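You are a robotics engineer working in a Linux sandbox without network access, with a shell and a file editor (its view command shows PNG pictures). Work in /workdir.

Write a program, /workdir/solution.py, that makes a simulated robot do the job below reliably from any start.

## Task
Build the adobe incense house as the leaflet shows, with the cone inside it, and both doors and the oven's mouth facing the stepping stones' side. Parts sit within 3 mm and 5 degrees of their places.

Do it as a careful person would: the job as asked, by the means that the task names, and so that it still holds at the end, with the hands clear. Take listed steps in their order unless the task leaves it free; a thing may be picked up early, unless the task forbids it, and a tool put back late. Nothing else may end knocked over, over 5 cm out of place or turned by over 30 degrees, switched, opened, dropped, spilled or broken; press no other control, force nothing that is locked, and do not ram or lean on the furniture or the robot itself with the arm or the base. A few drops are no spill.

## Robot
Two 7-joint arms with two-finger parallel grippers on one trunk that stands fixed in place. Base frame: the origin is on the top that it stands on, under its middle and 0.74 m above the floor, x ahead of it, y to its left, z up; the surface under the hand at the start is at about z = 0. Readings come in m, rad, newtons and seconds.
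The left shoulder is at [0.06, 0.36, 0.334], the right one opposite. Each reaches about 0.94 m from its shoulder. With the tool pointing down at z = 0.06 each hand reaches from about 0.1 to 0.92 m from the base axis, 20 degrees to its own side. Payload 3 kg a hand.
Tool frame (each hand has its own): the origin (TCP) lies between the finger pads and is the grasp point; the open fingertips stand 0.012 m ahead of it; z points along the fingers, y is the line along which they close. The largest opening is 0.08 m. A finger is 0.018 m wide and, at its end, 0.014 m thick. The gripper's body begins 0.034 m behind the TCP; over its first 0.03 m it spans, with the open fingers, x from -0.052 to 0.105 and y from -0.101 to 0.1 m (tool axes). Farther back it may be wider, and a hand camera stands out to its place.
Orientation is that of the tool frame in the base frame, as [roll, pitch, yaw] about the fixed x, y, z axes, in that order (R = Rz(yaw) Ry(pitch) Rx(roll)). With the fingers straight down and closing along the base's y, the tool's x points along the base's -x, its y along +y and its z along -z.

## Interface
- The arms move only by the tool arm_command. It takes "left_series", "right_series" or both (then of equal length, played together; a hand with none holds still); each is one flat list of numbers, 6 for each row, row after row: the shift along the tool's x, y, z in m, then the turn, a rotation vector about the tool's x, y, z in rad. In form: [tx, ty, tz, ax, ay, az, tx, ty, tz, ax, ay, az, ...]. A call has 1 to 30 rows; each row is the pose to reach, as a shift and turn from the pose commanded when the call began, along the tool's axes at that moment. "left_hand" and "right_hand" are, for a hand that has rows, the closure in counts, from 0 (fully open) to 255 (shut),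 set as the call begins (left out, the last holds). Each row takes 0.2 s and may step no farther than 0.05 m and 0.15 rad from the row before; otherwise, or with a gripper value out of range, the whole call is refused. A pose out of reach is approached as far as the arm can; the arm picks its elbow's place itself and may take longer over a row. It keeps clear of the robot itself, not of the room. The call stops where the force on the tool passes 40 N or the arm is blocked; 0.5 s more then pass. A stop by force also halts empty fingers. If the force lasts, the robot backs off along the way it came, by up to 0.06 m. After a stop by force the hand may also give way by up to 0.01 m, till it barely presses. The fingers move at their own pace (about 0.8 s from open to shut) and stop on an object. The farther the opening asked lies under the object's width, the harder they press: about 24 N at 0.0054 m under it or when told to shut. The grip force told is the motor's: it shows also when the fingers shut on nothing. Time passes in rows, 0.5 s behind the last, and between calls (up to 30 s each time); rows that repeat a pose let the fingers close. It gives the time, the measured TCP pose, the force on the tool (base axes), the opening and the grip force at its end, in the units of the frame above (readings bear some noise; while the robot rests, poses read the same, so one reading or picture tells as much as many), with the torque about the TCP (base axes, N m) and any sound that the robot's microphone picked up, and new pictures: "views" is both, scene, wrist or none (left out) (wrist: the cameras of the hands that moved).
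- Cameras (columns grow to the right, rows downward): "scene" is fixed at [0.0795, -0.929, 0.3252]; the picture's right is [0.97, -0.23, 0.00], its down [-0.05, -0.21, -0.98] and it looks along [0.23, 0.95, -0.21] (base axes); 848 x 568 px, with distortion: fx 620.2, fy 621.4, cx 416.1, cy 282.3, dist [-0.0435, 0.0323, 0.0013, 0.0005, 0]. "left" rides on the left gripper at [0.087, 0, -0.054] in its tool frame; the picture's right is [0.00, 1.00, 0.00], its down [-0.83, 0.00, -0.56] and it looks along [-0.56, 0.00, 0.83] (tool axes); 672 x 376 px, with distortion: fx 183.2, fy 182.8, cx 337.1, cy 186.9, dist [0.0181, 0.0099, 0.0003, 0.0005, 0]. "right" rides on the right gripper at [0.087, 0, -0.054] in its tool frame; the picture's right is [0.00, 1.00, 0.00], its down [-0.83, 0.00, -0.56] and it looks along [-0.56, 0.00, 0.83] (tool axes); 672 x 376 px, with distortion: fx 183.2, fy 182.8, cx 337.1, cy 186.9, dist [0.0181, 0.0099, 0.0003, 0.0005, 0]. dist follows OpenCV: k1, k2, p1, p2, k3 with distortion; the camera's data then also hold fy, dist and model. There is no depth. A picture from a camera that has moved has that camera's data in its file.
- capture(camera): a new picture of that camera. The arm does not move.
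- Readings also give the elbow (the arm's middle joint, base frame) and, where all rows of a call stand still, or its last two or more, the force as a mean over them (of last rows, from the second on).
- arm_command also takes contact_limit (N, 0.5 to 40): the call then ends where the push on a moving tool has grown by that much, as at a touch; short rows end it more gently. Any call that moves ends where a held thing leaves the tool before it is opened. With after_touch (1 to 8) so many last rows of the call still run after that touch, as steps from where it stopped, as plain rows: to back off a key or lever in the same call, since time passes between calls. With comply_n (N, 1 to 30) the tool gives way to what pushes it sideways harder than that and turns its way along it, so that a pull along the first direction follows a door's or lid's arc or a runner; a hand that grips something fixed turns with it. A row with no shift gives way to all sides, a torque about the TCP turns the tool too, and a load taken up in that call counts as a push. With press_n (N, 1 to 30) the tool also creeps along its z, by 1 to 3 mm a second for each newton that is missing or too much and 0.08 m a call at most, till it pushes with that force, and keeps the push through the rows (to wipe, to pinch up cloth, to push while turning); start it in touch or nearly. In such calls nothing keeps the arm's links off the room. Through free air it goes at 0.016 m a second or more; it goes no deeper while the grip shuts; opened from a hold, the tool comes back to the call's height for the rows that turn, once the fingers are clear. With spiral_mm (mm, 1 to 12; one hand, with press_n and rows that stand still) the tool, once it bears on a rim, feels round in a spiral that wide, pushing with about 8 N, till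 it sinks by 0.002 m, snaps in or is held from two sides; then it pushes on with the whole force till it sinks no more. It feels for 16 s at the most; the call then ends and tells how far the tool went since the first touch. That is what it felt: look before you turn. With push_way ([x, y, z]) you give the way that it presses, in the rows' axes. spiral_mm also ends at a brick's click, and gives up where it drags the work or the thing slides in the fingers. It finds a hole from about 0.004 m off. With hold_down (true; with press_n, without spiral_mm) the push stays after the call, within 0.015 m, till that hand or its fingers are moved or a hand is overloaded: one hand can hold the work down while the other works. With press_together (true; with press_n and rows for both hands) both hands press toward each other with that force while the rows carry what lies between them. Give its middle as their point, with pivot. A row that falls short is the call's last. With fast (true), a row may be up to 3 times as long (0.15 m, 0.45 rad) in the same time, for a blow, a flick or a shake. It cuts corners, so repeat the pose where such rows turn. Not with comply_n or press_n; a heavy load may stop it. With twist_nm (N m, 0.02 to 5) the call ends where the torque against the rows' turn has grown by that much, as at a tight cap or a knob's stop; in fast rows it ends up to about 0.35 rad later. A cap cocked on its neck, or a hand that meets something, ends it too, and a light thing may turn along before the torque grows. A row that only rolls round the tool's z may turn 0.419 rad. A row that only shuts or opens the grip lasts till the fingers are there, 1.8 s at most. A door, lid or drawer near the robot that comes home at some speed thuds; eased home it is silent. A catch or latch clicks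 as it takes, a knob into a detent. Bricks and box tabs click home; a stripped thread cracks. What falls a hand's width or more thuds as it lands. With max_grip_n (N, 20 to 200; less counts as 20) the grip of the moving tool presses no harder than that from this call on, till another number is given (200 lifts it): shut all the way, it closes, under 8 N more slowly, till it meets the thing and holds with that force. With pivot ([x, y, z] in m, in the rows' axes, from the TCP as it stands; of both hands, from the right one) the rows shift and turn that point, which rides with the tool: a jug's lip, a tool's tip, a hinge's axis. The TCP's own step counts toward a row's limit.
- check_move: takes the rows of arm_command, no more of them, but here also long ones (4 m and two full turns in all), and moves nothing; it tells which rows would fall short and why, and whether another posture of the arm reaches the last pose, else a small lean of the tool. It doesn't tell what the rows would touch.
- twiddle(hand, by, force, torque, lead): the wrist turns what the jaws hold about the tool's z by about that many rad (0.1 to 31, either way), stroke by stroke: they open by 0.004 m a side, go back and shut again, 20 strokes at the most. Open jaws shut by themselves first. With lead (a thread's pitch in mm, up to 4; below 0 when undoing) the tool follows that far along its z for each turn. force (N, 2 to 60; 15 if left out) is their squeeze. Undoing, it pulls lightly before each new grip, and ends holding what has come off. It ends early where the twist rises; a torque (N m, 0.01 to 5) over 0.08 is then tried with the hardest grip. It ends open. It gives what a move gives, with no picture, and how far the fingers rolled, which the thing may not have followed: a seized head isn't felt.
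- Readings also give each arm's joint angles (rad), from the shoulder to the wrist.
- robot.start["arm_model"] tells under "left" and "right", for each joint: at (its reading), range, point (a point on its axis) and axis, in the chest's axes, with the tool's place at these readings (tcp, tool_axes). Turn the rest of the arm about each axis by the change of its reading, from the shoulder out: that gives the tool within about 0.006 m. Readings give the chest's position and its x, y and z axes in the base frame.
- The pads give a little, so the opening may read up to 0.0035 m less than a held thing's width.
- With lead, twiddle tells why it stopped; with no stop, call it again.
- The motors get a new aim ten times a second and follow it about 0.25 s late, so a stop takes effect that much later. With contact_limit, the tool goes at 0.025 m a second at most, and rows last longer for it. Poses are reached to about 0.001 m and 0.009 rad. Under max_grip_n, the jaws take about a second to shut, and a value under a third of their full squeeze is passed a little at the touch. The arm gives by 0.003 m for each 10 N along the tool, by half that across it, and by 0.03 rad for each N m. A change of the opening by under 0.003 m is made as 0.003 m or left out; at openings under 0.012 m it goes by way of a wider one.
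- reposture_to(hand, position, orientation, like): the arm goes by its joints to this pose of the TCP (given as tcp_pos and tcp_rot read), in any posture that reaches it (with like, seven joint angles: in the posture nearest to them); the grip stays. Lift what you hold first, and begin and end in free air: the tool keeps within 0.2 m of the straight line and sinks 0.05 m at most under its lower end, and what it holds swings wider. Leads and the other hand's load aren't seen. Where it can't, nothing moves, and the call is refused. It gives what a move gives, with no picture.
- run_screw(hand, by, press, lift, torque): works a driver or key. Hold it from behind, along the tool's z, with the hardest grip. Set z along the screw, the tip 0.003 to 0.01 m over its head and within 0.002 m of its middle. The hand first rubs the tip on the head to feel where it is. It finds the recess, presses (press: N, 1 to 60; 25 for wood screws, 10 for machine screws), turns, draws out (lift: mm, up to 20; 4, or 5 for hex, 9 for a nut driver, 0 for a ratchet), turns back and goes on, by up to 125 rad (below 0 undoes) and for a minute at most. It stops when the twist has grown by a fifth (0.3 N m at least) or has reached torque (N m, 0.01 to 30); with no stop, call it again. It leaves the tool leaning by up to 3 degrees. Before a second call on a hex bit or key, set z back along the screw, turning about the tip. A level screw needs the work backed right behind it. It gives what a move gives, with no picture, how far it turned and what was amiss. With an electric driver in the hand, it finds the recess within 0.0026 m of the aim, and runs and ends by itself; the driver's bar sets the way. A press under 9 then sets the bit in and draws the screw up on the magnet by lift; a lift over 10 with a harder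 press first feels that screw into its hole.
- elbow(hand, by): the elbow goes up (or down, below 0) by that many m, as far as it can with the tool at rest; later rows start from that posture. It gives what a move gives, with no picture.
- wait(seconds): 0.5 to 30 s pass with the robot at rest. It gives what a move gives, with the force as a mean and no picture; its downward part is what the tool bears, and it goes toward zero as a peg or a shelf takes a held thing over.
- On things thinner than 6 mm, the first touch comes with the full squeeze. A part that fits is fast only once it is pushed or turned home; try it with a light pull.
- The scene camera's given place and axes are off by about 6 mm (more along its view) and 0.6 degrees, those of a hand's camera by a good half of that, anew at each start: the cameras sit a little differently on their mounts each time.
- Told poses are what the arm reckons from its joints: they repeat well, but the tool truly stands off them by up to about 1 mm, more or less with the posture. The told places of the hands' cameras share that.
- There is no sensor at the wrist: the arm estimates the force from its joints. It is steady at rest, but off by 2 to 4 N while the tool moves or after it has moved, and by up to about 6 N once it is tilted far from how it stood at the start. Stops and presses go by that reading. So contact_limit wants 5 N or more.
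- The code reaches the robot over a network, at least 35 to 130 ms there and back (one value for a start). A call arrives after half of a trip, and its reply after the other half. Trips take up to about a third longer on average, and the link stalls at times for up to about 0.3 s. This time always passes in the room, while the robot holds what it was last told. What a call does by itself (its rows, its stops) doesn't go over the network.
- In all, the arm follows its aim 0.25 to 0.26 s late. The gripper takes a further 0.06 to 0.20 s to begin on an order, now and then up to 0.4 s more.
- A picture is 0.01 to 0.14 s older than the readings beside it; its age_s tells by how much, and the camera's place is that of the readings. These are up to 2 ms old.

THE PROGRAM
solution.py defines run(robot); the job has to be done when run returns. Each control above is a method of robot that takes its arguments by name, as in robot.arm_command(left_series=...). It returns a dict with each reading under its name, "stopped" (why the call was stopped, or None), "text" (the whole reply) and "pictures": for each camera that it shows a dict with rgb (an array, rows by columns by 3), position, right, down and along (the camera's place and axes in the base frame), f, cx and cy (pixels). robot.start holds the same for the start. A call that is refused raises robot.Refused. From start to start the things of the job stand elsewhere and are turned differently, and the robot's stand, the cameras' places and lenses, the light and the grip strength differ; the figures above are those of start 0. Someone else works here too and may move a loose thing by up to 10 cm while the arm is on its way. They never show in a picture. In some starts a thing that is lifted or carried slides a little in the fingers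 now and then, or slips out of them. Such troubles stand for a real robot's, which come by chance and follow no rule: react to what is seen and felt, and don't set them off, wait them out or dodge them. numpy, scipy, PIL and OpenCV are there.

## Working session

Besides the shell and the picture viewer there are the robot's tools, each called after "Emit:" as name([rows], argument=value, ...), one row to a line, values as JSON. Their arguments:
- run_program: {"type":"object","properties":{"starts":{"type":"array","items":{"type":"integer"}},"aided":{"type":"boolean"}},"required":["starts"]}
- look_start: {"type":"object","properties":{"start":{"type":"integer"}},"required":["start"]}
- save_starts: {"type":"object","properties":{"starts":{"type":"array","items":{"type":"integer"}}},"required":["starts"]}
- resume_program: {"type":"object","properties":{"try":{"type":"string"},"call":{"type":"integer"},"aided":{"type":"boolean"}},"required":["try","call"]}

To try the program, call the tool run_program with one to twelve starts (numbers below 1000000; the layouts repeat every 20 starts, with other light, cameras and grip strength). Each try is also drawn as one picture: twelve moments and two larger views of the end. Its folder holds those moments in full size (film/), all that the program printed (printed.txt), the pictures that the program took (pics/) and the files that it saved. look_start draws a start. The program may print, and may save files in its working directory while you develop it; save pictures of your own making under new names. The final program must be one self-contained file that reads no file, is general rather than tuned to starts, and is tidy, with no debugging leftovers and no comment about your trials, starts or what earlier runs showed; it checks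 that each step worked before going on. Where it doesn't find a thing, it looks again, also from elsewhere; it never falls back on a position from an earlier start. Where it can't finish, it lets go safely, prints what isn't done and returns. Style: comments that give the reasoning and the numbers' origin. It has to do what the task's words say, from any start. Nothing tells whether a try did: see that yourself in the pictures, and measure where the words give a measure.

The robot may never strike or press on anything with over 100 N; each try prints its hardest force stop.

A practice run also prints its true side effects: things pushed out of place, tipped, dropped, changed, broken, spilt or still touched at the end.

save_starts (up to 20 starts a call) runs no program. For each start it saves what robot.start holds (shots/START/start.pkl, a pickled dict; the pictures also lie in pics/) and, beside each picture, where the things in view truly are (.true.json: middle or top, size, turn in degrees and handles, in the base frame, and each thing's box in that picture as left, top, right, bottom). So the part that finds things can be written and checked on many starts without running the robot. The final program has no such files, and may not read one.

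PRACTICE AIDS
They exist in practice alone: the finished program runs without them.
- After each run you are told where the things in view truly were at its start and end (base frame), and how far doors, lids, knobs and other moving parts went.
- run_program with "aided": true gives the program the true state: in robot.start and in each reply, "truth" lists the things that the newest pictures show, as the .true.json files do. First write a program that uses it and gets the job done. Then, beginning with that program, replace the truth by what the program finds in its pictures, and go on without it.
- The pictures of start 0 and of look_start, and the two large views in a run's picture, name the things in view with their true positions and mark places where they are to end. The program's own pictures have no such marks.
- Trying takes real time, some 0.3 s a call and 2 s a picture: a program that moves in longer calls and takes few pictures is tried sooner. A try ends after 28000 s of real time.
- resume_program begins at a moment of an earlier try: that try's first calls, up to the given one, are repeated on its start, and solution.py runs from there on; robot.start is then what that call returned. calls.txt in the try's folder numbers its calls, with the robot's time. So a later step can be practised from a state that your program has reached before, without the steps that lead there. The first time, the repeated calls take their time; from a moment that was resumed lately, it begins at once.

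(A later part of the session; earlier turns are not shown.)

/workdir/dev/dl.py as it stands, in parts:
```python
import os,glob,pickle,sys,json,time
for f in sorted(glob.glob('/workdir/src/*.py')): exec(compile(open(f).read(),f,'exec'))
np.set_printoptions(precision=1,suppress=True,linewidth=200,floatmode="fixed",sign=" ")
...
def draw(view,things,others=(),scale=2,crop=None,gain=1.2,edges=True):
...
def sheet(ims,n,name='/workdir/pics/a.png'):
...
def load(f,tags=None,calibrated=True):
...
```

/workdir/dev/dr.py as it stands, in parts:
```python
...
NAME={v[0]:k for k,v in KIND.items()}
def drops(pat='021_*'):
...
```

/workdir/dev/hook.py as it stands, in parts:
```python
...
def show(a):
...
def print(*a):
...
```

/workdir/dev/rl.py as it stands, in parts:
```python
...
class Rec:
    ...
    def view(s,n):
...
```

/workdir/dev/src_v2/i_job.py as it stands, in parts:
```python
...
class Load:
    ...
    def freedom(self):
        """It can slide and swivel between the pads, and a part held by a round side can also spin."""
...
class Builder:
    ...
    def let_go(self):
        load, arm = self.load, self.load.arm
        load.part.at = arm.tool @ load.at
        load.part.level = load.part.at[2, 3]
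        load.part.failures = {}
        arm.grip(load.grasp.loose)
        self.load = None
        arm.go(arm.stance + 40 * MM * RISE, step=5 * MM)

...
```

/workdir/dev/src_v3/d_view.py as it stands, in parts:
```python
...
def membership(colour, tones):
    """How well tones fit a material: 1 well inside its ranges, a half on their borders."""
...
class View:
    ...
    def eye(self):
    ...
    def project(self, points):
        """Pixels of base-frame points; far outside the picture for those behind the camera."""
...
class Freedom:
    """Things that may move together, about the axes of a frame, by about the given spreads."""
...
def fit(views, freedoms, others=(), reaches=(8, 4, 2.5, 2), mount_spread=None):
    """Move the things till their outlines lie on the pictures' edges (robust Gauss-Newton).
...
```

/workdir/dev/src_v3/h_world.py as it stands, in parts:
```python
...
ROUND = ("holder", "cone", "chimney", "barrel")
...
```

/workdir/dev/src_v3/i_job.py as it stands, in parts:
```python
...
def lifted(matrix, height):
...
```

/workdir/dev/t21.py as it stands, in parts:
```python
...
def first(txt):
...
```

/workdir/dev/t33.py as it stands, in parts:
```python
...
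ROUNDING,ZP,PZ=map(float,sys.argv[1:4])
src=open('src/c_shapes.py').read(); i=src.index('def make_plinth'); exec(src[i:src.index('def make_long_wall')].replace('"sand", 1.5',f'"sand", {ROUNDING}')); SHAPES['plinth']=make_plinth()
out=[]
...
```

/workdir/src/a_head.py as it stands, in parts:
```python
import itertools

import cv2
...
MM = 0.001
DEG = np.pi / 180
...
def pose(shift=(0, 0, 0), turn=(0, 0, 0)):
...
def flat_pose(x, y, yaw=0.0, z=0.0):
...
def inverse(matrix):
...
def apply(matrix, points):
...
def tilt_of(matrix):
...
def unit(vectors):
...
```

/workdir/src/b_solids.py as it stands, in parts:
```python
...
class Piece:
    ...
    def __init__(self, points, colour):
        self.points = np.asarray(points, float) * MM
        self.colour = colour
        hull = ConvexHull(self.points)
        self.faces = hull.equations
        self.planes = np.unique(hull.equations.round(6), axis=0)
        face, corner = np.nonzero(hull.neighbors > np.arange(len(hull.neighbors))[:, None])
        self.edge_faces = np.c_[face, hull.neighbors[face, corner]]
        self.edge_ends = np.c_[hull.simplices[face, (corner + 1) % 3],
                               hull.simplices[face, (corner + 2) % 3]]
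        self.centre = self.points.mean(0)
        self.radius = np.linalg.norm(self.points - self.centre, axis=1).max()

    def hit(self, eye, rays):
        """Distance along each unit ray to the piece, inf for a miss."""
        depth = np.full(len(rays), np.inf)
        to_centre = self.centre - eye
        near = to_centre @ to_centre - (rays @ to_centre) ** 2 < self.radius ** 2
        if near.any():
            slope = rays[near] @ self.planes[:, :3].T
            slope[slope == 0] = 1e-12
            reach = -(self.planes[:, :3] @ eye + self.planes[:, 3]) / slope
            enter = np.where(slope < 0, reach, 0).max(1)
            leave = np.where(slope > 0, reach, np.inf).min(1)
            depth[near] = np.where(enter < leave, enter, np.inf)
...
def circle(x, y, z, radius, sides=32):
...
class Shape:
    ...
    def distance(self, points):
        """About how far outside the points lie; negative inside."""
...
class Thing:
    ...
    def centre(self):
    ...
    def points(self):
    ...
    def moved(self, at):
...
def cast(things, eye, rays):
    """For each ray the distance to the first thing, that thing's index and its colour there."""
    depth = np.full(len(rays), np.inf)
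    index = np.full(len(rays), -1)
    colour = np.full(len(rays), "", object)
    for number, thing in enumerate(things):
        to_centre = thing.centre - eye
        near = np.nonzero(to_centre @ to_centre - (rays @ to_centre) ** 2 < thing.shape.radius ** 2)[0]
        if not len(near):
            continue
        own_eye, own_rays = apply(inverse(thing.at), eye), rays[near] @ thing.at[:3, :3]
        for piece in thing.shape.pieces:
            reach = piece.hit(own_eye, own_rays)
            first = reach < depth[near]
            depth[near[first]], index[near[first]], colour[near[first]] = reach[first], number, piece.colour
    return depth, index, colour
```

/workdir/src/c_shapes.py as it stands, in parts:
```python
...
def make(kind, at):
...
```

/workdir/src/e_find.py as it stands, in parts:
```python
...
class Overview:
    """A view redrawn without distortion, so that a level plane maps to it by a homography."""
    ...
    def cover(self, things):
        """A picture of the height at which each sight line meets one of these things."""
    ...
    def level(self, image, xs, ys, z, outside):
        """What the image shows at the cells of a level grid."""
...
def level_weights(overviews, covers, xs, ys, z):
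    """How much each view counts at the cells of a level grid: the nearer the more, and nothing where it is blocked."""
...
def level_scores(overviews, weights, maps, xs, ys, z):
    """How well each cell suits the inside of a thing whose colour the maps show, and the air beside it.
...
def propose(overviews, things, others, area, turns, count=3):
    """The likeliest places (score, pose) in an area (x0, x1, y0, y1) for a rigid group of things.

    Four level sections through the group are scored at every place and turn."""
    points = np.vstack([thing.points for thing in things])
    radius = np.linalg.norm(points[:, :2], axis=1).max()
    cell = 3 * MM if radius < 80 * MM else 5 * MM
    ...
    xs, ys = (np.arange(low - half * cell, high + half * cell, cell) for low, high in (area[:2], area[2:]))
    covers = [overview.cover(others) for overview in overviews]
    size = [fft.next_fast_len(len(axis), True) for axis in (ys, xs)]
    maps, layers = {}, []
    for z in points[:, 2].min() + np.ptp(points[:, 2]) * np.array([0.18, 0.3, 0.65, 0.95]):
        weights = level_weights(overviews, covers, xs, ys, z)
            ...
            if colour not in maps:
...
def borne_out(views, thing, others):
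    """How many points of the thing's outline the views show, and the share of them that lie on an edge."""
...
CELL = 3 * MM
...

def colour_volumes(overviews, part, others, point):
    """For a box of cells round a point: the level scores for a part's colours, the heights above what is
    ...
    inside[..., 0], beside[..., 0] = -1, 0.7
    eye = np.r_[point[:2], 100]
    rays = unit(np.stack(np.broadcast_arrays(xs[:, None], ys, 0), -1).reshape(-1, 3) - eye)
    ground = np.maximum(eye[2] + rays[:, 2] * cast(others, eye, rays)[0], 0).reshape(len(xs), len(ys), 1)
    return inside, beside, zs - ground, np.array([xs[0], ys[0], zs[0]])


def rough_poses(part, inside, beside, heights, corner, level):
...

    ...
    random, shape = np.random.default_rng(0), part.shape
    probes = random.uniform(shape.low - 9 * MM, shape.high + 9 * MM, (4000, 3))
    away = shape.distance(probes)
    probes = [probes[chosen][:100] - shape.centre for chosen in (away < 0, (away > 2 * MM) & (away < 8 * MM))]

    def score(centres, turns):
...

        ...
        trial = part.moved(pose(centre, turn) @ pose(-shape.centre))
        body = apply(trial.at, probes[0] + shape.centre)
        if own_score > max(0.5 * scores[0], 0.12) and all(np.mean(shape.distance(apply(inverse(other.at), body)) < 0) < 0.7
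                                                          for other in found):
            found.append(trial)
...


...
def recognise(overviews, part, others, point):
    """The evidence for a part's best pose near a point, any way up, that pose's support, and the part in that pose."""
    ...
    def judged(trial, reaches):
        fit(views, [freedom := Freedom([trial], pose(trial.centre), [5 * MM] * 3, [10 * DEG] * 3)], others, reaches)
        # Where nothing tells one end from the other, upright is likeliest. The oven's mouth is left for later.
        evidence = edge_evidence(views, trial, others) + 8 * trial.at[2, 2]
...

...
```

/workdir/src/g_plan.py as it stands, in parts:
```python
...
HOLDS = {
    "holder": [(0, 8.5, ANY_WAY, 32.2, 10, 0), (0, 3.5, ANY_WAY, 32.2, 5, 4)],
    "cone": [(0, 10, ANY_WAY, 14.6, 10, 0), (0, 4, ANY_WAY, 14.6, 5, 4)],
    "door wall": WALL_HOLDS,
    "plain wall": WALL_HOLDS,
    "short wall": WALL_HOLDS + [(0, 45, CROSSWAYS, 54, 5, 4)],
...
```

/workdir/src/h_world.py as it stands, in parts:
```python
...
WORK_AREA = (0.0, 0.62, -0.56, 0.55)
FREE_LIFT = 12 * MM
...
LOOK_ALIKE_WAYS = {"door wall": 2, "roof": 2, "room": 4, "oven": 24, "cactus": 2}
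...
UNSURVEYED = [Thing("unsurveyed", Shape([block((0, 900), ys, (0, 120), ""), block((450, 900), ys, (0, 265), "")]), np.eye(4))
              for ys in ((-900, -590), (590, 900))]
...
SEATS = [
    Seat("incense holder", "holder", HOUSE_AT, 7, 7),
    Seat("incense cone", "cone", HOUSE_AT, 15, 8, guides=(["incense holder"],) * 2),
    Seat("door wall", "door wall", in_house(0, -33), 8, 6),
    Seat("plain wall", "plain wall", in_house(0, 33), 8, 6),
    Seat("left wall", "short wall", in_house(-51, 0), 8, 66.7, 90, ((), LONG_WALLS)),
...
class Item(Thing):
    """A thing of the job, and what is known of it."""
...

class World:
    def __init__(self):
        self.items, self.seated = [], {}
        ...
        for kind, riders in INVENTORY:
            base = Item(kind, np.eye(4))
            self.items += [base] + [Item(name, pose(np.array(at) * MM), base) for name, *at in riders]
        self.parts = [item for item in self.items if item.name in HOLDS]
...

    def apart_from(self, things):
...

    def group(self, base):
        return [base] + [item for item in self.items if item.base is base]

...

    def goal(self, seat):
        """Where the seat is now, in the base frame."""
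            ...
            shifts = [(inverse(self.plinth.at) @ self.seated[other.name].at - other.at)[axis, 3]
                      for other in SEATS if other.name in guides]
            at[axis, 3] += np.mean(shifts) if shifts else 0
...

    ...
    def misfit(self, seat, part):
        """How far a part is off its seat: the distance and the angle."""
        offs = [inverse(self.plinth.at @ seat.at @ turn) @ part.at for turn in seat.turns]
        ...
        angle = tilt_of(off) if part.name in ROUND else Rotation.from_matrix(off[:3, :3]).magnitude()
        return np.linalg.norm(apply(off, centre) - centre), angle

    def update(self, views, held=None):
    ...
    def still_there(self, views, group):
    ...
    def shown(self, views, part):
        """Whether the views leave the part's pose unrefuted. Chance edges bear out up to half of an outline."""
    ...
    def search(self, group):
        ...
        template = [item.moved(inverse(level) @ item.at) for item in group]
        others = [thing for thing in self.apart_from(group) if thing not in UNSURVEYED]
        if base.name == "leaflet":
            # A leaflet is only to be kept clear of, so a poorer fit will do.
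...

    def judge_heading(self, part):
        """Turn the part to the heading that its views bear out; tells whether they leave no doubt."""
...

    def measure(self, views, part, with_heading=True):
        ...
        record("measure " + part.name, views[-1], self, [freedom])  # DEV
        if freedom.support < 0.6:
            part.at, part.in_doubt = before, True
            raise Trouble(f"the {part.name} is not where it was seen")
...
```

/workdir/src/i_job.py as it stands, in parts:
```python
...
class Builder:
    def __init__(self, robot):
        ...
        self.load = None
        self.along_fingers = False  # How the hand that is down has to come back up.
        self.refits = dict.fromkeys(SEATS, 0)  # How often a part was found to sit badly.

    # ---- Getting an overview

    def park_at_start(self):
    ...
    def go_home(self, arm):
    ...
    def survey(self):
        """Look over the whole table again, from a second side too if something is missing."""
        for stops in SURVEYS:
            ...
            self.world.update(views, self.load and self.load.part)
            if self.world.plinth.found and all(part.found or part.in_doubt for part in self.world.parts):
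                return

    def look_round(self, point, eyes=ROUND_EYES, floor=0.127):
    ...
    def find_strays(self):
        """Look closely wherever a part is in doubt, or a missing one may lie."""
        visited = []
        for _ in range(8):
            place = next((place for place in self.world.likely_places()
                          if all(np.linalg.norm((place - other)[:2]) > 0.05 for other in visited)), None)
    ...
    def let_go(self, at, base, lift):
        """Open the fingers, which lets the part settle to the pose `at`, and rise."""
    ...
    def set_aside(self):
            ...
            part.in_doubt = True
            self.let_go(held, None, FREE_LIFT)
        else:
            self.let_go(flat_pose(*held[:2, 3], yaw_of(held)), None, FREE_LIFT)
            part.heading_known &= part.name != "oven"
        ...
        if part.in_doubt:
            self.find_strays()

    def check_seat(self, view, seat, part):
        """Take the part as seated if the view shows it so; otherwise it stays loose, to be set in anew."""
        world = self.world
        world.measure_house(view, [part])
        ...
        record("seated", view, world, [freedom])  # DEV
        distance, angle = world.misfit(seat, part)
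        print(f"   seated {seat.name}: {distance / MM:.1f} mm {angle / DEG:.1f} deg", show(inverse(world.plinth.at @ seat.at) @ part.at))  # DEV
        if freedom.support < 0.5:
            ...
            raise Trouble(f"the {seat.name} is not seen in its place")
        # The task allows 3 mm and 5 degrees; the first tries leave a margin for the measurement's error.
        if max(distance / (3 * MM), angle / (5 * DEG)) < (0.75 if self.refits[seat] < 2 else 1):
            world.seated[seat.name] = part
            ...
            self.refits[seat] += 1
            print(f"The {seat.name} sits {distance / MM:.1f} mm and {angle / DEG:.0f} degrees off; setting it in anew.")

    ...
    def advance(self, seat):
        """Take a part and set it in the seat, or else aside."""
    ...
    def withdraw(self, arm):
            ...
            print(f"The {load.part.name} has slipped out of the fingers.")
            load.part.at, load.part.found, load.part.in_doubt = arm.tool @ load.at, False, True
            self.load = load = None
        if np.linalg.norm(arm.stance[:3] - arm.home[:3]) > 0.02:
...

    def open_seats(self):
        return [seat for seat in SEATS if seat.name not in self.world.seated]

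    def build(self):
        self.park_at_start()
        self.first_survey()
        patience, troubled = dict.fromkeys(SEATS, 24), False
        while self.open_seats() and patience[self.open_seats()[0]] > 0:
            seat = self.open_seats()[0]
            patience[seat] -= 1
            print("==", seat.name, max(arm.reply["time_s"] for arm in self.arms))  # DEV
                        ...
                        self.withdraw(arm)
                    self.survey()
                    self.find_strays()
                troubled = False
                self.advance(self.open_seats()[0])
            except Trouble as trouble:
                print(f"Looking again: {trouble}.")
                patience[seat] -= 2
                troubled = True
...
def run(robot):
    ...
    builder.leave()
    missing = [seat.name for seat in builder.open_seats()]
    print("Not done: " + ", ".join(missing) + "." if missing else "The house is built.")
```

```bash
cd /workdir && python3 - <<'E'
import re
def sub(f,a,b,n=1):
    s=open(f).read(); assert s.count(a)>=1,(f,a); assert n==0 or s.count(a)==n,(f,a,s.count(a)); open(f,'w').write(s.replace(a,b))
e='src/e_find.py'; h='src/h_world.py'; j='src/i_job.py'
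sub(e,'''def colour_volumes(overviews, part, others, point):''','''def colour_maps(overviews, part):
    colours = {piece.colour for piece in part.shape.pieces}
    return [np.float32(np.max([membership(colour, overview.tones) for colour in colours], 0)) for overview in overviews]


def colour_spots(overviews, part, others):
    """Up to three places where a lost part's colours show with nothing known to account for them, likeliest first."""
    xs, ys = np.arange(-0.05, 0.7, CELL), np.arange(-0.65, 0.65, CELL)
    covers, maps = [overview.cover(others) for overview in overviews], colour_maps(overviews, part)
    # It may lie on the table or on one of the bases. Few parts roll farther than 0.2 m.
    scores = np.max([level_scores(overviews, level_weights(overviews, covers, xs, ys, z), maps, xs, ys, z)[0]
                     for z in (6 * MM, 20 * MM)], 0)
    scores = cv2.GaussianBlur(scores, (0, 0), 1.5) / (1 + (np.hypot(xs - part.centre[0], ys[:, None] - part.centre[1]) / 0.25) ** 2)
    for _ in range(3):
        row, column = np.unravel_index(scores.argmax(), scores.shape)
        if scores[row, column] > 0.08:
            print(f"     spot {part.name} {scores[row, column]:.2f} {xs[column]:.3f} {ys[row]:.3f}")  # DEV
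            yield np.array([xs[column], ys[row], 0])
        cv2.circle(scores, (int(column), int(row)), int(60 * MM / CELL), 0, -1)


def colour_volumes(overviews, part, others, point):''')
sub(e,'''    covers = [overview.cover(others) for overview in overviews]
    colours = {piece.colour for piece in part.shape.pieces}
    maps = [np.float32(np.max([membership(colour, overview.tones) for colour in colours], 0)) for overview in overviews]
''','''    covers, maps = [overview.cover(others) for overview in overviews], colour_maps(overviews, part)
''')
sub(h,'''class World:
''','''def at_rest(part):
    """A fitted pose without its noise: square to the table if it nearly is, and on the table if it nearly is.

    Of the poses that look the same, this is the one with the part's z axis uppermost, or its x axis level."""
    axes, middle = part.at[:3, :3], part.shape.centre
    if part.name == "beam":
        axes = axes @ pose(turn=X * np.round(np.arctan2(-axes[2, 1], axes[2, 2]) / (np.pi / 2)) * np.pi / 2)[:3, :3]
    elif part.name in ROUND + ("oven",) and abs(axes[2, 2]) < 0.99:
        axes = axes @ flat_pose(0, 0, np.arctan2(-axes[2, 0], axes[2, 1]))[:3, :3]
    up = axes @ axes[2].round()
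    if np.linalg.norm(up - Z) < 2.5 * DEG:
        axes = pose(turn=np.cross(up, Z))[:3, :3] @ axes
    at = pose(part.centre, Rotation.from_matrix(axes).as_rotvec()) @ pose(-middle)
    lowest = part.moved(at).points[:, 2].min()
    return lifted(at, -lowest) if lowest < 2 * MM else at


class World:
''')
sub(h,'''                      for other in SEATS if other.name in guides]''','''                      for other in SEATS if other.name in guides and other.name in self.seated]''')
sub(h,'''    def goal(self, seat):''','''    def strays(self, kind):
        """Parts that have fallen over, or lie on the plinth out of their turn; the topmost first."""
        return sorted((part for part in self.parts if part.found and part not in self.seated.values()
                       and (not part.upright or part.base is self.plinth and part.name != kind)), key=lambda part: -part.centre[2])

    def open_seats(self):
        return [seat for seat in SEATS if seat.name not in self.seated]

    def goal(self, seat):''')
sub(h,'''        """How far a part is off its seat: the distance and the angle."""''','''        """How far a part is off its seat, as a share of the 3 mm and 5 degrees that are allowed."""''')
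sub(h,'''        return np.linalg.norm(apply(off, centre) - centre), angle
''','''        return max(np.linalg.norm(apply(off, centre) - centre) / (3 * MM), angle / (5 * DEG))
''')
sub(h,'''    def judge_heading(self, part):''','''    def likely_places(self):
        """Where a close look is due: at each part in doubt, then wherever a lost one may lie."""
        yield from (part.centre * (1, 1, 0) for part in self.parts if part.in_doubt)
        for part in self.parts:
            if not part.found:
                yield from colour_spots(self.overviews, part, self.occluders([]))
                yield part.centre * (1, 1, 0)

    def lose(self, part):
        part.found, part.in_doubt, part.base = False, True, None
        self.seated = {name: other for name, other in self.seated.items() if other is not part}

    def identify(self, views, point, held):
        """Sort out what lies round a point, from close views of it."""
        def away(thing):
            return np.linalg.norm((thing.centre - point)[:2])

        for base in self.items:
            if base.found and base.name not in HOLDS and away(base) < 0.2:
                self.still_there(views, self.group(base))
        for part in self.parts:
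            if part.found and part is not held and away(part) < 0.15:
                if (part.in_doubt and away(part) < 0.06) or not self.shown(views, part):
                    self.confirm(views, part)
        overviews = [Overview(view) for view in views]
        while lost := {part.name: part for part in sorted(self.parts, key=away, reverse=True) if not part.found}:
            # The clearest is taken first, and then counts as hiding part of the others.
            results = [(*recognise(overviews, part, self.occluders([]), point), part) for part in lost.values()]
            print("  identify", show(pose(point)), *[f"| {p.name} {e:.0f} {s:.2f} {show(t.at) if t else ''}" for e, s, t, p in results])  # DEV
            evidence, support, trial, part = max(results, key=lambda result: result[0] * (result[1] > 0.7))
            if support <= 0.7 or evidence < 25:
                break
            part.heading_known = part.name not in LOOK_ALIKE_WAYS
            self.register(views, part, at_rest(trial))
            # Seen from one side only, a pose is not to be trusted yet.
            part.in_doubt = away(part) > 0.06
        for part in self.parts:
            part.in_doubt &= away(part) > 0.06

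    def confirm(self, views, part):
        """Keep a part that is still on its base, if perhaps nudged; any other has to be recognised anew."""
        trial, base = part.moved(part.at), part.base
        fit(views, [freedom := Freedom([trial], pose(part.centre), [2 * MM] * 3, [3 * DEG] * 3)], self.apart_from([part]))
        print(f"  confirm {part.name} {freedom.seen:.0f} {freedom.support:.2f}", show(trial.at @ inverse(part.at)))  # DEV
        self.lose(part)
        if base and freedom.support > 0.7:
            self.register(views, part, at_rest(trial))

    def register(self, views, part, at):
        """Take a part as lying at this pose, on the base that is under it, and in a seat if it sits there."""
        part.at, part.level, part.lift, part.views = at, at[2, 3], FREE_LIFT, list(views)
        part.found, part.in_doubt = True, False
        bases = [item for item in self.items if item.found and item.name in ("plinth", "rack", "board")]
        part.base = next((base for base in bases if base.shape.distance(apply(inverse(base.at), [(*part.centre[:2], 3 * MM)]))[0] < 0), None)
        if part.upright and not part.heading_known:
            part.heading_known = self.judge_heading(part) and part.name != "oven"
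        for seat in self.open_seats():
            if seat.kind == part.name and np.linalg.norm((self.goal(seat) - at)[:3, 3]) < 15 * MM:
                part.lift = seat.depth + 5 * MM
                if part.heading_known and self.misfit(seat, part) < 0.85:
                    self.seated[seat.name] = part
        print("  registered", part.name, show(part.at), part.base and part.base.name, part in self.seated.values())  # DEV

    def judge_heading(self, part):''')
sub(h,'''    def group(self, base):''','''    def occluders(self, things):
        return [thing for thing in self.apart_from(things) if thing not in UNSURVEYED]

    def group(self, base):''')
sub(h,'''        others = [thing for thing in self.apart_from(group) if thing not in UNSURVEYED]
''','''        others = self.occluders(group)
''')
sub(h,'''        if freedom.support < 0.6:
            part.at, part.in_doubt = before, True''','''        # The newest view counts by itself too: the part may have been moved since the others were taken.
        seen, support = borne_out(views[-1:], part, self.apart_from([part]))
        print(f"       newest {seen:.0f} {support:.2f}")  # DEV
        if freedom.support < 0.6 or (seen > 25 and support < 0.5):
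            part.at, part.in_doubt = before, True''')
sub(j,'''        distance, angle = world.misfit(seat, part)
        print(f"   seated {seat.name}: {distance / MM:.1f} mm {angle / DEG:.1f} deg", show''','''        print(f"   seated {seat.name}: {world.misfit(seat, part):.2f}", show''')
sub(j,'''        # The task allows 3 mm and 5 degrees; the first tries leave a margin for the measurement's error.
        if max(distance / (3 * MM), angle / (5 * DEG)) < (0.75 if self.refits[seat] < 2 else 1):''','''        # The first tries leave a margin for the measurement's error.
        if world.misfit(seat, part) < (0.75 if self.refits[seat] < 2 else 1):''')
sub(j,'''sits {distance / MM:.1f} mm and {angle / DEG:.0f} degrees off; setting it in anew.")''','''sits too far off its place; setting it in anew.")''')
sub(j,'''    def open_seats(self):
        return [seat for seat in SEATS if seat.name not in self.world.seated]

''','')
sub(j,'self.open_seats()','self.world.open_seats()',0)
sub(j,'builder.open_seats()','builder.world.open_seats()')
sub(j,'''            load.part.at, load.part.found, load.part.in_doubt = arm.tool @ load.at, False, True
''','''            load.part.at = arm.tool @ load.at
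            self.world.lose(load.part)
''')
sub(j,'''            self.along_fingers = False
            self.go_home(arm)
''','''            self.along_fingers = False
            self.go_home(arm)
        if load:
            load.part.at = arm.tool @ load.at
''')
E
cat > dev/t45.py <<'E'
# colour spots on the drop data
exec(open('/workdir/dev/dr.py').read())
D=drops()
for k,d in enumerate(D):
    t=d['truth']
    if not t: continue
    vs=[d['rec'].view(n) for n in d['survey']]; others=[make(*x) for x in d['known']]; t0=time.time()
    part=make(d['kind'],pose(d['drop'])); ov=[Overview(v) for v in vs]
    import io,contextlib
    b=io.StringIO()
    with contextlib.redirect_stdout(b): S=list(colour_spots(ov,part,others))
    print(k,d['kind'],f"from drop {np.linalg.norm((d['drop']-t['centre'])[:2])*1000:.0f}",[f"{np.linalg.norm((s-t['centre'])[:2])*1000:.0f}/{l.split()[-3]}" for s,l in zip(S,b.getvalue().splitlines())],f'{time.time()-t0:.0f}s',flush=True)
E
export OMP_NUM_THREADS=1; python3 dev/t45.py
```

```text
0 cactus from drop 61 ['23/0.71', '344/0.37', '37/0.18'] 1s
1 holder from drop 147 ['6/0.67', '323/0.17'] 1s
4 cone from drop 39 ['6/0.67', '162/0.18', '189/0.16'] 1s
5 holder from drop 1 ['1/0.92'] 1s
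6 chimney from drop 161 ['4/0.60', '64/0.58', '332/0.43'] 1s
7 beam from drop 1 ['17/0.58', '43/0.50', '78/0.29'] 1s
8 plain wall from drop 50 ['16/0.87', '98/0.82', '49/0.73'] 1s
9 door wall from drop 52 ['35/0.79', '84/0.78', '137/0.77'] 1s
10 roof from drop 32 ['31/0.91', '32/0.87'] 1s
11 door wall from drop 40 ['18/0.89', '49/0.82', '55/0.67'] 1s
12 cactus from drop 43 ['25/0.88', '136/0.67', '116/0.34'] 1s
13 chimney from drop 1 ['1/0.80', '84/0.47', '273/0.39'] 1s
14 short wall from drop 10 ['52/0.87', '10/0.81', '114/0.74'] 1s
15 beam from drop 1 ['21/0.65', '42/0.51', '221/0.23'] 1s
16 holder from drop 12 ['9/0.78', '480/0.17'] 1s
17 oven from drop 11 ['8/0.91', '130/0.64', '169/0.60'] 1s
18 oven from drop 46 ['9/0.87', '90/0.53', '85/0.50'] 1s
19 beam from drop 67 ['34/0.47', '29/0.42', '229/0.29'] 1s
20 short wall from drop 85 ['16/0.71', '359/0.38', '186/0.15'] 1s
21 cone from drop 31 ['1/0.76', '140/0.17', '291/0.15'] 1s
22 roof from drop 6 ['8/0.93', '90/0.26', '195/0.12'] 1s
23 chimney from drop 0 ['4/0.88', '143/0.68', '166/0.62'] 1s
24 cactus from drop 62 ['24/0.86', '105/0.85', '149/0.74'] 1s
25 room from drop 1 ['9/0.89', '51/0.16', '182/0.09'] 1s
26 oven from drop 153 ['10/0.67', '72/0.52', '167/0.44'] 1s
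27 roof from drop 59 ['31/0.89', '29/0.80', '224/0.19'] 1s
28 beam from drop 2 ['5/0.47', '165/0.36', '159/0.31'] 1s
29 plain wall from drop 42 ['17/0.79', '91/0.74', '46/0.73'] 1s
30 door wall from drop 84 ['108/0.79', '51/0.73', '202/0.72'] 1s
31 holder from drop 38 ['3/0.90', '581/0.13'] 1s
32 roof from drop 1 ['11/0.91', '96/0.28', '248/0.09'] 1s
33 chimney from drop 0 ['1/0.88', '62/0.64', '62/0.61'] 1s
34 door wall from drop 0 ['34/0.60', '27/0.56', '95/0.17'] 1s
35 cactus from drop 58 ['21/0.87', '83/0.84', '133/0.77'] 1s
36 cone from drop 46 ['5/0.73', '180/0.15', '125/0.09'] 1s
37 oven from drop 97 ['13/0.79', '150/0.79', '153/0.55'] 1s
38 beam from drop 1 ['22/0.65', '38/0.58', '135/0.50'] 1s
39 room from drop 68 ['4/0.83', '152/0.46', '231/0.44'] 1s
```

```bash
cd /workdir && cat > dev/ed.py <<'E'
def sub(f,a,b,n=1):
    f='/workdir/src/'+{'a':'a_head','b':'b_solids','c':'c_shapes','d':'d_view','e':'e_find','f':'f_arm','g':'g_plan','h':'h_world','i':'i_job'}[f]+'.py'
    s=open(f).read(); assert s.count(a)>=1,(f,a); assert n==0 or s.count(a)==n,(f,a,s.count(a)); open(f,'w').write(s.replace(a,b))
E
python3 - <<'E'
exec(open('/workdir/dev/ed.py').read())
sub('e','> 0.08:\n','> 0.25:\n')
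sub('h','''        yield from (part.centre * (1, 1, 0) for part in self.parts if part.in_doubt)
''','''        yield from (part.centre * (1, 1, 0) for part in self.parts if part.found and part.in_doubt)
''')
sub('h','''        for part in self.parts:
            part.in_doubt &= away(part) > 0.06

''','''
''')
sub('h','''            base = Item(kind, np.eye(4))
            self.items += [base] + [Item(name, pose(np.array(at) * MM), base) for name, *at in riders]''','''            # Until it is found, a thing is as likely to be anywhere round the middle of the work area.
            base = Item(kind, flat_pose(np.mean(WORK_AREA[:2]), 0))
            self.items += [base] + [Item(name, base.at @ pose(np.array(at) * MM), base) for name, *at in riders]''')
sub('h','''    def open_seats(self):''','''    def all_found(self):
        return all(item.found for item in self.parts + [self.plinth])

    def open_seats(self):''')
sub('i','''        """Look over the whole table again, from a second side too if something is missing."""''','''        """Look over the whole table again, from a second side too if something is missing; tells whether all is found."""''')
sub('i','''            if self.world.plinth.found and all(part.found or part.in_doubt for part in self.world.parts):
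                return
''','''            self.find_strays()
            if self.world.all_found():
                return True
        return False
''')
sub('i','for _ in range(8):\n            place','for _ in range(6):\n            place')
sub('i','''dict.fromkeys(SEATS, 24), False''','''dict.fromkeys(SEATS, 24), not self.world.all_found()''')
sub('i','''                    self.survey()
                    self.find_strays()
                troubled = False
                self.advance(self.world.open_seats()[0])''','''                    if not self.survey():
                        patience[seat] -= 6
                else:
                    self.advance(seat)
                troubled = False''')
sub('i','patience[seat] -= 2','patience[seat] -= 1')
sub('i','''            part.in_doubt = True
            self.let_go(held, None, FREE_LIFT)
''','''            self.let_go(held, None, FREE_LIFT)
            part.in_doubt = True
''')
E
cat > dev/t46.py <<'E'
# identify on the drop data
exec(open('/workdir/dev/dr.py').read())
D=drops()
def world_of(known):
    w=World(); left=list(known)
    for it in w.items:
        m=[x for x in left if x[0]==it.name]
        if m: it.at=m[0][1].copy(); it.found=True; it.level=it.at[2,3]; left=[x for x in left if x is not m[0]]
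        else: it.base=None; it.in_doubt=True
    return w
for k in map(int,sys.argv[1:]):
    d=D[k]; t=d['truth']
    if not t or not d['high']: continue
    w=world_of(d['known']); vs=[d['rec'].view(n) for n in d['high']]; t0=time.time(); before={id(p):p.at for p in w.parts}
    print('==',k,d['kind'],'lost:',[p.name for p in w.parts if not p.found])
    w.identify(vs,d['point']*(1,1,0),None)
    for p in w.parts:
        if p.found and p.views:
            m=min([x for x in d['all'] if x['name']==NAME[p.name]],key=lambda x:np.linalg.norm(p.centre-x['centre']),default=None)
            print('   RESULT',p.name,m and ((p.centre-m['centre'])*1000,round(tilt_of(p.at)/DEG),m['tilt']),'doubt' if p.in_doubt else '',p.heading_known)
    print(f'{time.time()-t0:.0f}s',flush=True)
E
export OMP_NUM_THREADS=1; (timeout 560 python3 dev/t46.py 0 8 9 10 14 19 20 | grep -v alikes | cut -c1-330 > /tmp/o1 &  timeout 560 python3 dev/t46.py 21 22 27 28 29 30 34 35 | grep -v alikes | cut -c1-330 > /tmp/o2; wait); cat /tmp/o1 /tmp/o2 | grep -v "shown"
```

```text
== 0 cactus lost: ['cactus', 'holder']
  identify [233.5 -62.5 0.0 0.0 0.0 0.0] | cactus 205 0.99 [261.8 -73.7 25.4 -75.7 60.8 101.8] | holder 15 0.84 [397.1 -148.5 13.8 83.0 -119.1 59.7]
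  registered cactus [261.8 -73.7 25.4 -75.7 60.8 101.8] plinth False
  identify [233.5 -62.5 0.0 0.0 0.0 0.0] | holder 15 0.84 [397.1 -148.5 13.8 83.0 -119.1 59.7]
   RESULT cactus (array([-0.4, -0.0,  0.8]), 81, 81)  False
22s
== 8 plain wall lost: ['plain wall', 'beam', 'holder', 'chimney', 'cone']
  confirm room 311 0.08 [-1.7 -1.6 0.9 -0.3 0.5 0.6]
  identify [325.7 60.3 0.0 0.0 0.0 0.0] | room 265 0.96 [331.4 2.0 0.8 -0.7 -0.9 116.2] | plain wall 399 0.94 [326.7 84.6 15.0 39.3 -96.2 -87.9] | holder 157 0.95 [262.8 151.0 0.5 1.4 0.2 -63.1] | chimney -6 0.35 [317.4 7.1 -0.9 15.9 -19.5 3.7] | cone 32 0.90 [229.4 88.9 8.7 -2.3 -91.8 -2.9] | beam 9 0.60 [231.3 98.7 186.7 -68.8
  registered plain wall [326.7 84.6 14.3 39.3 -96.2 -87.9] None False
  identify [325.7 60.3 0.0 0.0 0.0 0.0] | room 265 0.96 [331.4 2.0 0.8 -0.6 -0.8 116.2] | holder 156 0.97 [262.9 151.0 0.6 -0.2 -1.5 114.6] | chimney -4 0.38 [427.0 -2.9 81.8 -51.6 79.2 49.6] | cone 33 0.99 [229.4 88.9 8.8 -128.6 4.0 123.0] | beam 9 0.57 [515.7 -2.0 87.6 -83.7 1.6 0.9]
  heading room 218 [331.2 1.9 0.7 -0.0 -0.0 116.2]
  registered room [331.2 1.9 0.7 -0.0 -0.0 116.2] None False
  identify [325.7 60.3 0.0 0.0 0.0 0.0] | holder 156 0.97 [262.9 151.0 0.6 -0.2 -1.5 114.6] | chimney 7 0.80 [318.8 -1.4 3.8 -5.3 3.5 -179.4] | cone 33 0.99 [229.4 88.9 8.8 -128.6 4.1 122.9] | beam 9 0.55 [503.2 11.8 93.3 3.6 -126.3 126.2]
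  registered holder [262.7 150.9 0.0 -0.0 -0.0 114.7] None False
  identify [325.7 60.3 0.0 0.0 0.0 0.0] | chimney 7 0.80 [318.8 -1.4 3.8 -5.3 3.5 -179.4] | cone 33 0.99 [229.4 88.9 8.8 -128.6 4.1 123.0] | beam 13 0.71 [208.1 108.0 168.9 56.0 -73.2 52.1]
  registered cone [229.4 88.9 8.1 69.5 -73.6 -70.4] None False
  identify [325.7 60.3 0.0 0.0 0.0 0.0] | chimney 7 0.80 [318.8 -1.4 3.8 -5.3 3.5 -179.4] | beam 5 0.47 [233.7 108.5 186.0 77.7 -68.4 85.0]
   RESULT plain wall (array([-0.3,  0.1,  0.2]), 90, 90)  True
   RESULT room (array([ 0.6,  0.1,  1.0]), 0, 0)  True
   RESULT holder (array([-0.3, -0.1, -0.1]), 0, 0) doubt True
   RESULT cone (array([-0.6, -0.2,  0.4]), 93, 90) doubt True
159s
== 9 door wall lost: ['door wall', 'plain wall', 'beam', 'roof', 'holder', 'chimney', 'cone']
  identify [234.8 43.1 0.0 0.0 0.0 0.0] | door wall 692 0.88 [231.4 58.5 19.1 59.7 -81.5 -82.5] | plain wall 331 0.83 [231.4 58.4 19.0 -76.1 -55.8 56.1] | roof 37 0.42 [216.5 -23.8 34.3 34.4 -16.6 127.7] | holder 160 0.95 [263.1 150.8 0.5 1.1 -1.3 -46.9] | chimney -11 0.35 [243.1 111.1 17.0 -76.3 44.6 -49.3] | cone 29 0.62 [206.
  registered door wall [231.4 58.5 19.5 60.0 -82.1 -82.1] plinth False
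  identify [234.8 43.1 0.0 0.0 0.0 0.0] | plain wall -73 0.25 [262.1 67.1 64.7 -145.5 -23.1 13.1] | roof 209 0.89 [205.8 -23.2 27.4 -162.4 55.5 0.1] | holder 159 0.95 [263.1 150.8 0.5 2.3 -0.4 -131.3] | chimney -16 0.28 [262.2 113.9 7.9 52.7 -85.9 -90.2] | cone 10 0.42 [314.5 5.3 5.6 12.8 -12.2 -0.1] | beam 14 0.69 [130.3 88.8 1
  registered roof [205.8 -23.2 27.4 -162.4 55.5 0.1] plinth False
  identify [234.8 43.1 0.0 0.0 0.0 0.0] | plain wall 321 0.89 [231.5 58.3 19.6 59.9 -82.0 -82.4] | holder 159 0.95 [263.1 150.8 0.5 2.3 -0.4 -131.3] | chimney -28 0.30 [248.9 116.9 7.5 -5.4 13.8 -65.8] | cone 10 0.42 [314.5 5.3 5.6 12.8 -12.2 -0.1] | beam 14 0.59 [124.7 84.2 158.4 -68.8 -67.8 -63.7]
  registered plain wall [231.5 58.3 19.7 59.9 -82.2 -82.2] plinth False
  identify [234.8 43.1 0.0 0.0 0.0 0.0] | holder 160 0.95 [263.0 150.8 0.5 1.3 -0.6 -71.6] | chimney -19 0.38 [263.7 112.8 7.9 53.0 -97.9 -88.4] | cone 10 0.42 [314.5 5.3 5.6 12.8 -12.2 -0.1] | beam 14 0.59 [123.8 83.9 159.0 -75.9 65.2 77.6]
  registered holder [262.8 150.8 0.0 0.0 -0.0 -71.6] None False
  identify [234.8 43.1 0.0 0.0 0.0 0.0] | chimney -31 0.29 [251.4 115.0 7.8 -1.2 -7.9 -159.2] | cone 10 0.42 [314.5 5.3 5.6 12.8 -12.2 -0.1] | beam 11 0.69 [126.2 94.4 168.3 68.3 68.3 -63.6]
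   RESULT door wall (array([-0.4, -0.4, -0.0]), 90, 90)  False
   RESULT plain wall (array([-106.2,  -45.5,    6.7]), 90, 90)  True
   RESULT roof (array([  1.2,   1.2, -12.8]), 172, 9) doubt False
   RESULT holder (array([-0.2, -0.2, -0.1]), 0, 0) doubt True
171s
== 21 cone lost: ['short wall', 'beam', 'roof', 'oven', 'cone']
  identify [303.0 139.9 0.0 0.0 0.0 0.0] | oven 158 0.94 [313.9 80.2 14.8 0.2 -0.1 -165.8] | roof 139 0.72 [292.3 -6.4 15.6 4.2 1.5 -171.4] | cone 81 0.99 [299.9 125.7 21.6 -87.8 20.5 -19.0] | short wall 4 0.48 [406.7 77.3 68.6 71.6 122.3 8.5] | beam 101 0.98 [200.1 34.8 0.7 14.1 6.8 54.5]
  heading oven 44 [313.9 80.2 14.7 0.0 -0.0 -166.0]
  registered oven [313.9 80.2 14.7 0.0 -0.0 -166.0] plinth False
  identify [303.0 139.9 0.0 0.0 0.0 0.0] | roof 73 0.65 [278.7 -25.3 14.7 7.2 3.8 -80.0] | cone 81 0.99 [299.9 125.7 21.6 -87.8 20.6 -18.9] | short wall 2 0.42 [406.7 77.5 69.2 72.8 122.2 8.1] | beam 98 0.99 [201.2 33.7 0.7 -0.8 -0.9 54.8]
  registered beam [201.1 33.7 0.0 -0.0 -0.0 54.8] None False
  identify [303.0 139.9 0.0 0.0 0.0 0.0] | roof 144 0.71 [292.5 -6.5 15.3 3.2 1.6 -171.5] | cone 81 0.99 [299.9 125.7 21.6 6.0 108.5 101.9] | short wall 2 0.41 [407.4 77.3 63.9 77.6 117.2 10.2]
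  heading roof 26 [292.9 -5.6 14.9 0.0 0.0 -170.8]
  registered roof [292.9 -5.6 14.9 0.0 0.0 -170.8] plinth False
  identify [303.0 139.9 0.0 0.0 0.0 0.0] | cone 81 0.99 [299.9 125.6 21.7 23.3 113.0 112.6] | short wall 3 0.45 [407.5 76.3 64.4 78.4 118.8 12.1]
  registered cone [299.9 125.6 21.7 25.1 113.5 113.5] None False
  identify [303.0 139.9 0.0 0.0 0.0 0.0] | short wall -5 0.38 [402.2 87.2 62.2 64.3 112.3 -0.9]
   RESULT beam (array([ 0.1, -1.3,  0.0]), 0, 180) doubt True
   RESULT roof (array([ 0.9, -0.6,  0.2]), 0, 0) doubt True
   RESULT oven (array([-0.1,  0.3,  0.8]), 0, 0) doubt False
   RESULT cone (array([ 0.7,  0.1,  0.7]), 90, 90)  True
100s
== 22 roof lost: ['short wall', 'beam', 'roof', 'oven', 'cone']
  identify [281.4 -9.1 0.0 0.0 0.0 0.0] | short wall 84 0.97 [428.7 90.4 27.2 70.4 -67.9 70.9] | beam 186 1.00 [200.3 35.0 0.3 -0.8 2.0 -125.3] | roof 328 0.98 [292.2 -5.4 15.0 -0.2 -0.1 -170.9] | cone 39 0.99 [299.9 126.3 22.0 -89.5 20.4 -19.2] | oven 112 0.94 [313.9 80.3 15.5 -0.3 -0.5 141.3]
  heading roof 79 [292.2 -5.4 15.0 -0.0 -0.0 -170.9]
  registered roof [292.2 -5.4 15.0 -0.0 -0.0 -170.9] plinth False
  identify [281.4 -9.1 0.0 0.0 0.0 0.0] | short wall 84 0.97 [428.7 90.4 27.3 67.4 70.0 -68.1] | beam 186 1.00 [199.3 35.6 0.1 11.8 6.3 54.5] | cone 39 0.99 [299.9 126.4 22.1 24.0 115.1 110.5] | oven 113 0.95 [313.9 80.5 15.6 0.4 -1.1 96.5]
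  registered beam [199.3 35.6 0.7 11.8 6.3 54.5] None False
  identify [281.4 -9.1 0.0 0.0 0.0 0.0] | short wall 84 0.97 [428.7 90.4 27.3 70.4 -67.9 70.9] | cone 39 0.98 [299.9 126.4 22.2 23.2 115.2 109.8] | oven 111 0.94 [313.8 80.3 15.5 0.0 -0.6 140.1]
  heading oven 3 [313.8 80.2 15.5 -0.0 -0.0 154.0]
  registered oven [313.8 80.2 15.5 -0.0 -0.0 154.0] plinth False
  identify [281.4 -9.1 0.0 0.0 0.0 0.0] | short wall 84 0.97 [428.7 90.4 27.3 70.5 -67.9 70.9] | cone 38 1.00 [299.9 126.2 22.1 44.0 116.6 121.1]
  registered short wall [428.7 90.4 27.0 70.7 -68.3 70.7] None False
  identify [281.4 -9.1 0.0 0.0 0.0 0.0] | cone 38 1.00 [299.9 126.4 22.1 24.2 115.1 110.6]
  registered cone [299.9 126.4 21.6 25.4 113.3 113.3] None False
   RESULT short wall (array([-0.1,  0.0,  0.0]), 90, 90) doubt True
   RESULT beam (array([-0.7, -0.0,  0.6]), 13, 180) doubt True
   RESULT roof (array([ 0.2, -0.4,  0.3]), 0, 0)  True
   RESULT oven (array([-0.2,  0.3,  1.5]), 0, 0) doubt False
   RESULT cone (array([ 0.8,  0.9,  0.6]), 90, 90) doubt True
105s
== 27 roof lost: ['roof', 'room', 'oven']
  confirm chimney 264 0.08 [0.4 -0.8 2.5 0.6 0.4 0.1]
  confirm cone 111 0.00 [0.0 -0.0 0.0 -0.0 0.0 0.0]
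  identify [318.8 -56.5 0.0 0.0 0.0 0.0] | cone 43 0.97 [327.5 108.7 0.2 1.4 -1.5 75.6] | roof -61 0.22 [386.3 -40.8 30.7 -58.2 -36.4 -139.5] | oven -26 0.24 [250.5 -151.9 11.7 -41.2 -78.4 -43.3] | room 186 0.97 [300.2 -87.7 14.6 -0.7 0.1 -30.3] | chimney 160 0.85 [410.6 -76.4 -0.1 1.9 -6.0 -117.7]
  heading room 16 [300.3 -87.5 14.7 -0.0 0.0 -30.3]
  registered room [300.3 -87.5 14.7 -0.0 0.0 -30.3] plinth False
  identify [318.8 -56.5 0.0 0.0 0.0 0.0] | cone 43 0.99 [327.3 108.3 0.8 1.1 2.2 -123.1] | roof -64 0.27 [357.5 -50.2 43.4 13.2 -87.1 15.1] | oven -20 0.23 [246.4 -118.2 23.5 85.7 -7.4 -10.5] | chimney 162 0.86 [411.0 -75.2 -0.1 -2.4 -4.6 39.1]
  registered chimney [411.0 -75.2 0.9 -2.4 -4.6 39.1] None False
  identify [318.8 -56.5 0.0 0.0 0.0 0.0] | cone 43 0.99 [327.3 108.6 0.4 2.0 -1.1 57.0] | roof -61 0.22 [385.7 -40.8 30.1 -59.4 -38.1 -137.7] | oven -24 0.23 [250.3 -151.8 11.4 -39.5 -78.8 -44.6]
  registered cone [327.3 108.0 0.0 0.0 -0.0 57.0] None False
  identify [318.8 -56.5 0.0 0.0 0.0 0.0] | roof -61 0.22 [385.7 -40.8 30.1 -59.4 -38.1 -137.7] | oven -25 0.26 [250.9 -151.9 11.9 -43.1 -78.8 -41.4]
   RESULT room (array([ 0.0, -0.9,  0.9]), 0, 0)  True
   RESULT chimney (array([ 1.9, -0.0,  0.8]), 5, 0) doubt True
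   RESULT cone (array([ 0.3,  0.0,  0.0]), 0, 0) doubt True
102s
== 28 beam lost: ['plain wall', 'beam', 'roof', 'room', 'oven']
  confirm cone 70 0.00 [0.0 0.1 0.1 -0.0 0.0 -0.0]
  identify [209.9 -1.2 0.0 0.0 0.0 0.0] | cone 34 0.97 [328.1 108.2 0.7 -0.1 -1.6 40.8] | beam 201 0.89 [207.6 -1.7 15.8 0.7 58.8 170.0] | plain wall 336 0.88 [244.9 -41.6 19.2 84.5 -36.1 -36.2] | roof -15 0.33 [359.7 -35.8 32.8 11.8 -115.8 -122.8] | oven -20 0.28 [231.5 -168.3 21.6 -24.0 100.6 -120.3] | room -26 0.20 [312.2 -3.
  registered plain wall [244.9 -41.6 19.3 84.6 -36.1 -36.1] plinth False
  identify [209.9 -1.2 0.0 0.0 0.0 0.0] | cone 33 0.93 [328.0 108.2 0.8 -1.5 -1.3 150.1] | beam 207 0.93 [207.6 1.0 14.2 -0.1 6.5 179.8] | roof -9 0.33 [362.2 -35.8 32.1 12.4 -116.0 -122.6] | oven -14 0.16 [247.4 -172.5 6.9 -9.5 -52.5 5.8] | room -17 0.35 [242.2 -67.0 42.5 -32.4 -93.5 -36.8]
  registered beam [207.6 1.0 14.2 -0.1 6.5 179.8] plinth False
  identify [209.9 -1.2 0.0 0.0 0.0 0.0] | cone 33 0.93 [328.0 108.2 0.8 -1.5 -1.3 149.6] | roof -9 0.33 [362.2 -35.8 32.1 12.4 -116.0 -122.6] | oven -20 0.24 [232.4 -186.4 16.4 -85.7 4.7 7.8] | room -14 0.35 [242.1 -66.5 42.9 -31.0 -93.1 -37.5]
  registered cone [327.7 108.0 0.0 -0.0 -0.0 149.6] None False
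  identify [209.9 -1.2 0.0 0.0 0.0 0.0] | roof -9 0.33 [362.2 -35.8 32.1 12.4 -116.0 -122.6] | oven -15 0.08 [244.1 -166.7 -1.9 -2.0 -10.7 21.4] | room -16 0.35 [242.1 -66.9 42.6 -32.1 -93.0 -37.1]
   RESULT plain wall (array([-0.2, -0.7,  0.3]), 90, 90) doubt True
   RESULT beam (array([-0.4, -0.6,  0.2]), 4, 0)  True
   RESULT cone (array([ 0.7,  0.0,  0.0]), 0, 0) doubt True
111s
```

```bash
cd /workdir && python3 - <<'E'
exec(open('/workdir/dev/ed.py').read())
sub('e','''    eye = np.r_[point[:2], 100]
    rays = unit(np.stack(np.broadcast_arrays(xs[:, None], ys, 0), -1).reshape(-1, 3) - eye)
    ground = np.maximum(eye[2] + rays[:, 2] * cast(others, eye, rays)[0], 0).reshape(len(xs), len(ys), 1)
    return inside, beside, zs - ground, np.array([xs[0], ys[0], zs[0]])
''','''    ground = top_heights(others, np.stack(np.broadcast_arrays(xs[:, None], ys, 0), -1).reshape(-1, 3))
    return inside, beside, zs - ground.reshape(len(xs), len(ys), 1), np.array([xs[0], ys[0], zs[0]])
''')
sub('b','''    return depth, index, colour
''','''    return depth, index, colour


def top_heights(things, points):
    """The height of the topmost of the things, or else of the table, at each point's x and y."""
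    eye = np.r_[points[0, :2], 100]
    rays = unit(points * (1, 1, 0) - eye)
    return np.maximum(eye[2] + rays[:, 2] * cast(things, eye, rays)[0], 0)


def overlap(thing, other):
    """The share of a thing's bulk that lies within another."""
    return np.mean(other.shape.distance(apply(inverse(other.at) @ thing.at, thing.shape.bulk)) < 0)
''')
sub('b','''        self.radius = np.linalg.norm(self.points - self.centre, axis=1).max()

    def distance(self, points):''','''        self.radius = np.linalg.norm(self.points - self.centre, axis=1).max()

    def scatter(self, nearest, farthest):
        """Up to a hundred random points that lie so far outside."""
        points = np.random.default_rng(0).uniform(self.low - farthest, self.high + farthest, (4000, 3))
        away = self.distance(points)
        return points[(away > nearest) & (away < farthest)][:100]

    @functools.cached_property
    def bulk(self):
        return self.scatter(-np.inf, 0)

    def distance(self, points):''')
sub('a','import itertools\n','import functools\nimport itertools\n')
sub('e','''    probes = random.uniform(shape.low - 9 * MM, shape.high + 9 * MM, (4000, 3))
    away = shape.distance(probes)
    probes = [probes[chosen][:100] - shape.centre for chosen in (away < 0, (away > 2 * MM) & (away < 8 * MM))]
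''','''    probes = shape.bulk - shape.centre, shape.scatter(2 * MM, 8 * MM) - shape.centre
''')
sub('e','''        body = apply(trial.at, probes[0] + shape.centre)
        if own_score > max(0.5 * scores[0], 0.12) and all(np.mean(shape.distance(apply(inverse(other.at), body)) < 0) < 0.7
                                                          for other in found):''','''        if own_score > max(0.5 * scores[0], 0.12) and all(overlap(trial, other) < 0.7 for other in found):''')
sub('e','''        # Where nothing tells one end''','''        if any(overlap(trial, other) > 0.6 for other in others):
            return 0, 0, trial
        # Where nothing tells one end''')
sub('h','''def at_rest(part):
    """A fitted pose without its noise: square to the table if it nearly is, and on the table if it nearly is.

    Of the poses that look the same, this is the one with the part's z axis uppermost, or its x axis level."""''','''def at_rest(part, bases):
    """A fitted pose without its noise: square to the table if it nearly is, and on what it nearly touches.

    A beam's roll and a round part's spin cannot be seen, and are set level."""''')
sub('h','''pose(turn=X * np.round(np.arctan2(-axes[2, 1], axes[2, 2]) / (np.pi / 2)) * np.pi / 2)''','''pose(turn=X * np.arctan2(-axes[2, 1], axes[2, 2]))''')
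sub('h','''    lowest = part.moved(at).points[:, 2].min()
    return lifted(at, -lowest) if lowest < 2 * MM else at
''','''    points = part.moved(at).points
    gap = np.min(points[:, 2] - top_heights(bases, points))
    return lifted(at, -gap) if abs(gap) < 2 * MM else at
''')
sub('h','at_rest(trial))','trial)',2)
sub('h','''    def register(self, views, part, at):
        """Take a part as lying at this pose, on the base that is under it, and in a seat if it sits there."""
        part.at, part.level, part.lift, part.views = at, at[2, 3], FREE_LIFT, list(views)
        part.found, part.in_doubt = True, False
        bases = [item for item in self.items if item.found and item.name in ("plinth", "rack", "board")]
        part.base = next((base for base in bases if base.shape.distance(apply(inverse(base.at), [(*part.centre[:2], 3 * MM)]))[0] < 0), None)
''','''    def register(self, views, part, trial):
        """Take a part as lying like the trial, on the base that is under it, and in a seat if it sits there."""
        bases = [item for item in self.items if item.found and item.name in ("plinth", "rack", "board")]
        part.at = at = at_rest(trial, bases)
        part.level, part.lift, part.views = at[2, 3], FREE_LIFT, list(views)
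        part.found, part.in_doubt = True, False
        part.base = next((base for base in bases if top_heights([base], part.centre[None])[0] > 0), None)
''')
E
cat > dev/t47.py <<'E'
exec(open('/workdir/dev/dr.py').read())
D=drops(); d=D[int(sys.argv[1])]; t=d['truth']; print(t,d['point'])
vs=[d['rec'].view(n) for n in d['high']]
ims=[]
for v in vs:
    im=draw(v,[],[],3); ims.append(cv2.getRectSubPix(im,(500,420),tuple(v.project(np.array(t['centre']))*3)))
sheet(ims,3)
E
python3 dev/t47.py 27
```

```text
{'name': 'flat roof', 'centre': [0.374, -0.045, 0.009], 'size': [0.09, 0.054, 0.021], 'yaw': -162.0, 'tilt': 173, 'foot_top_z': [-0.007, 0.025]} [ 0.3 -0.1  0.0]
```

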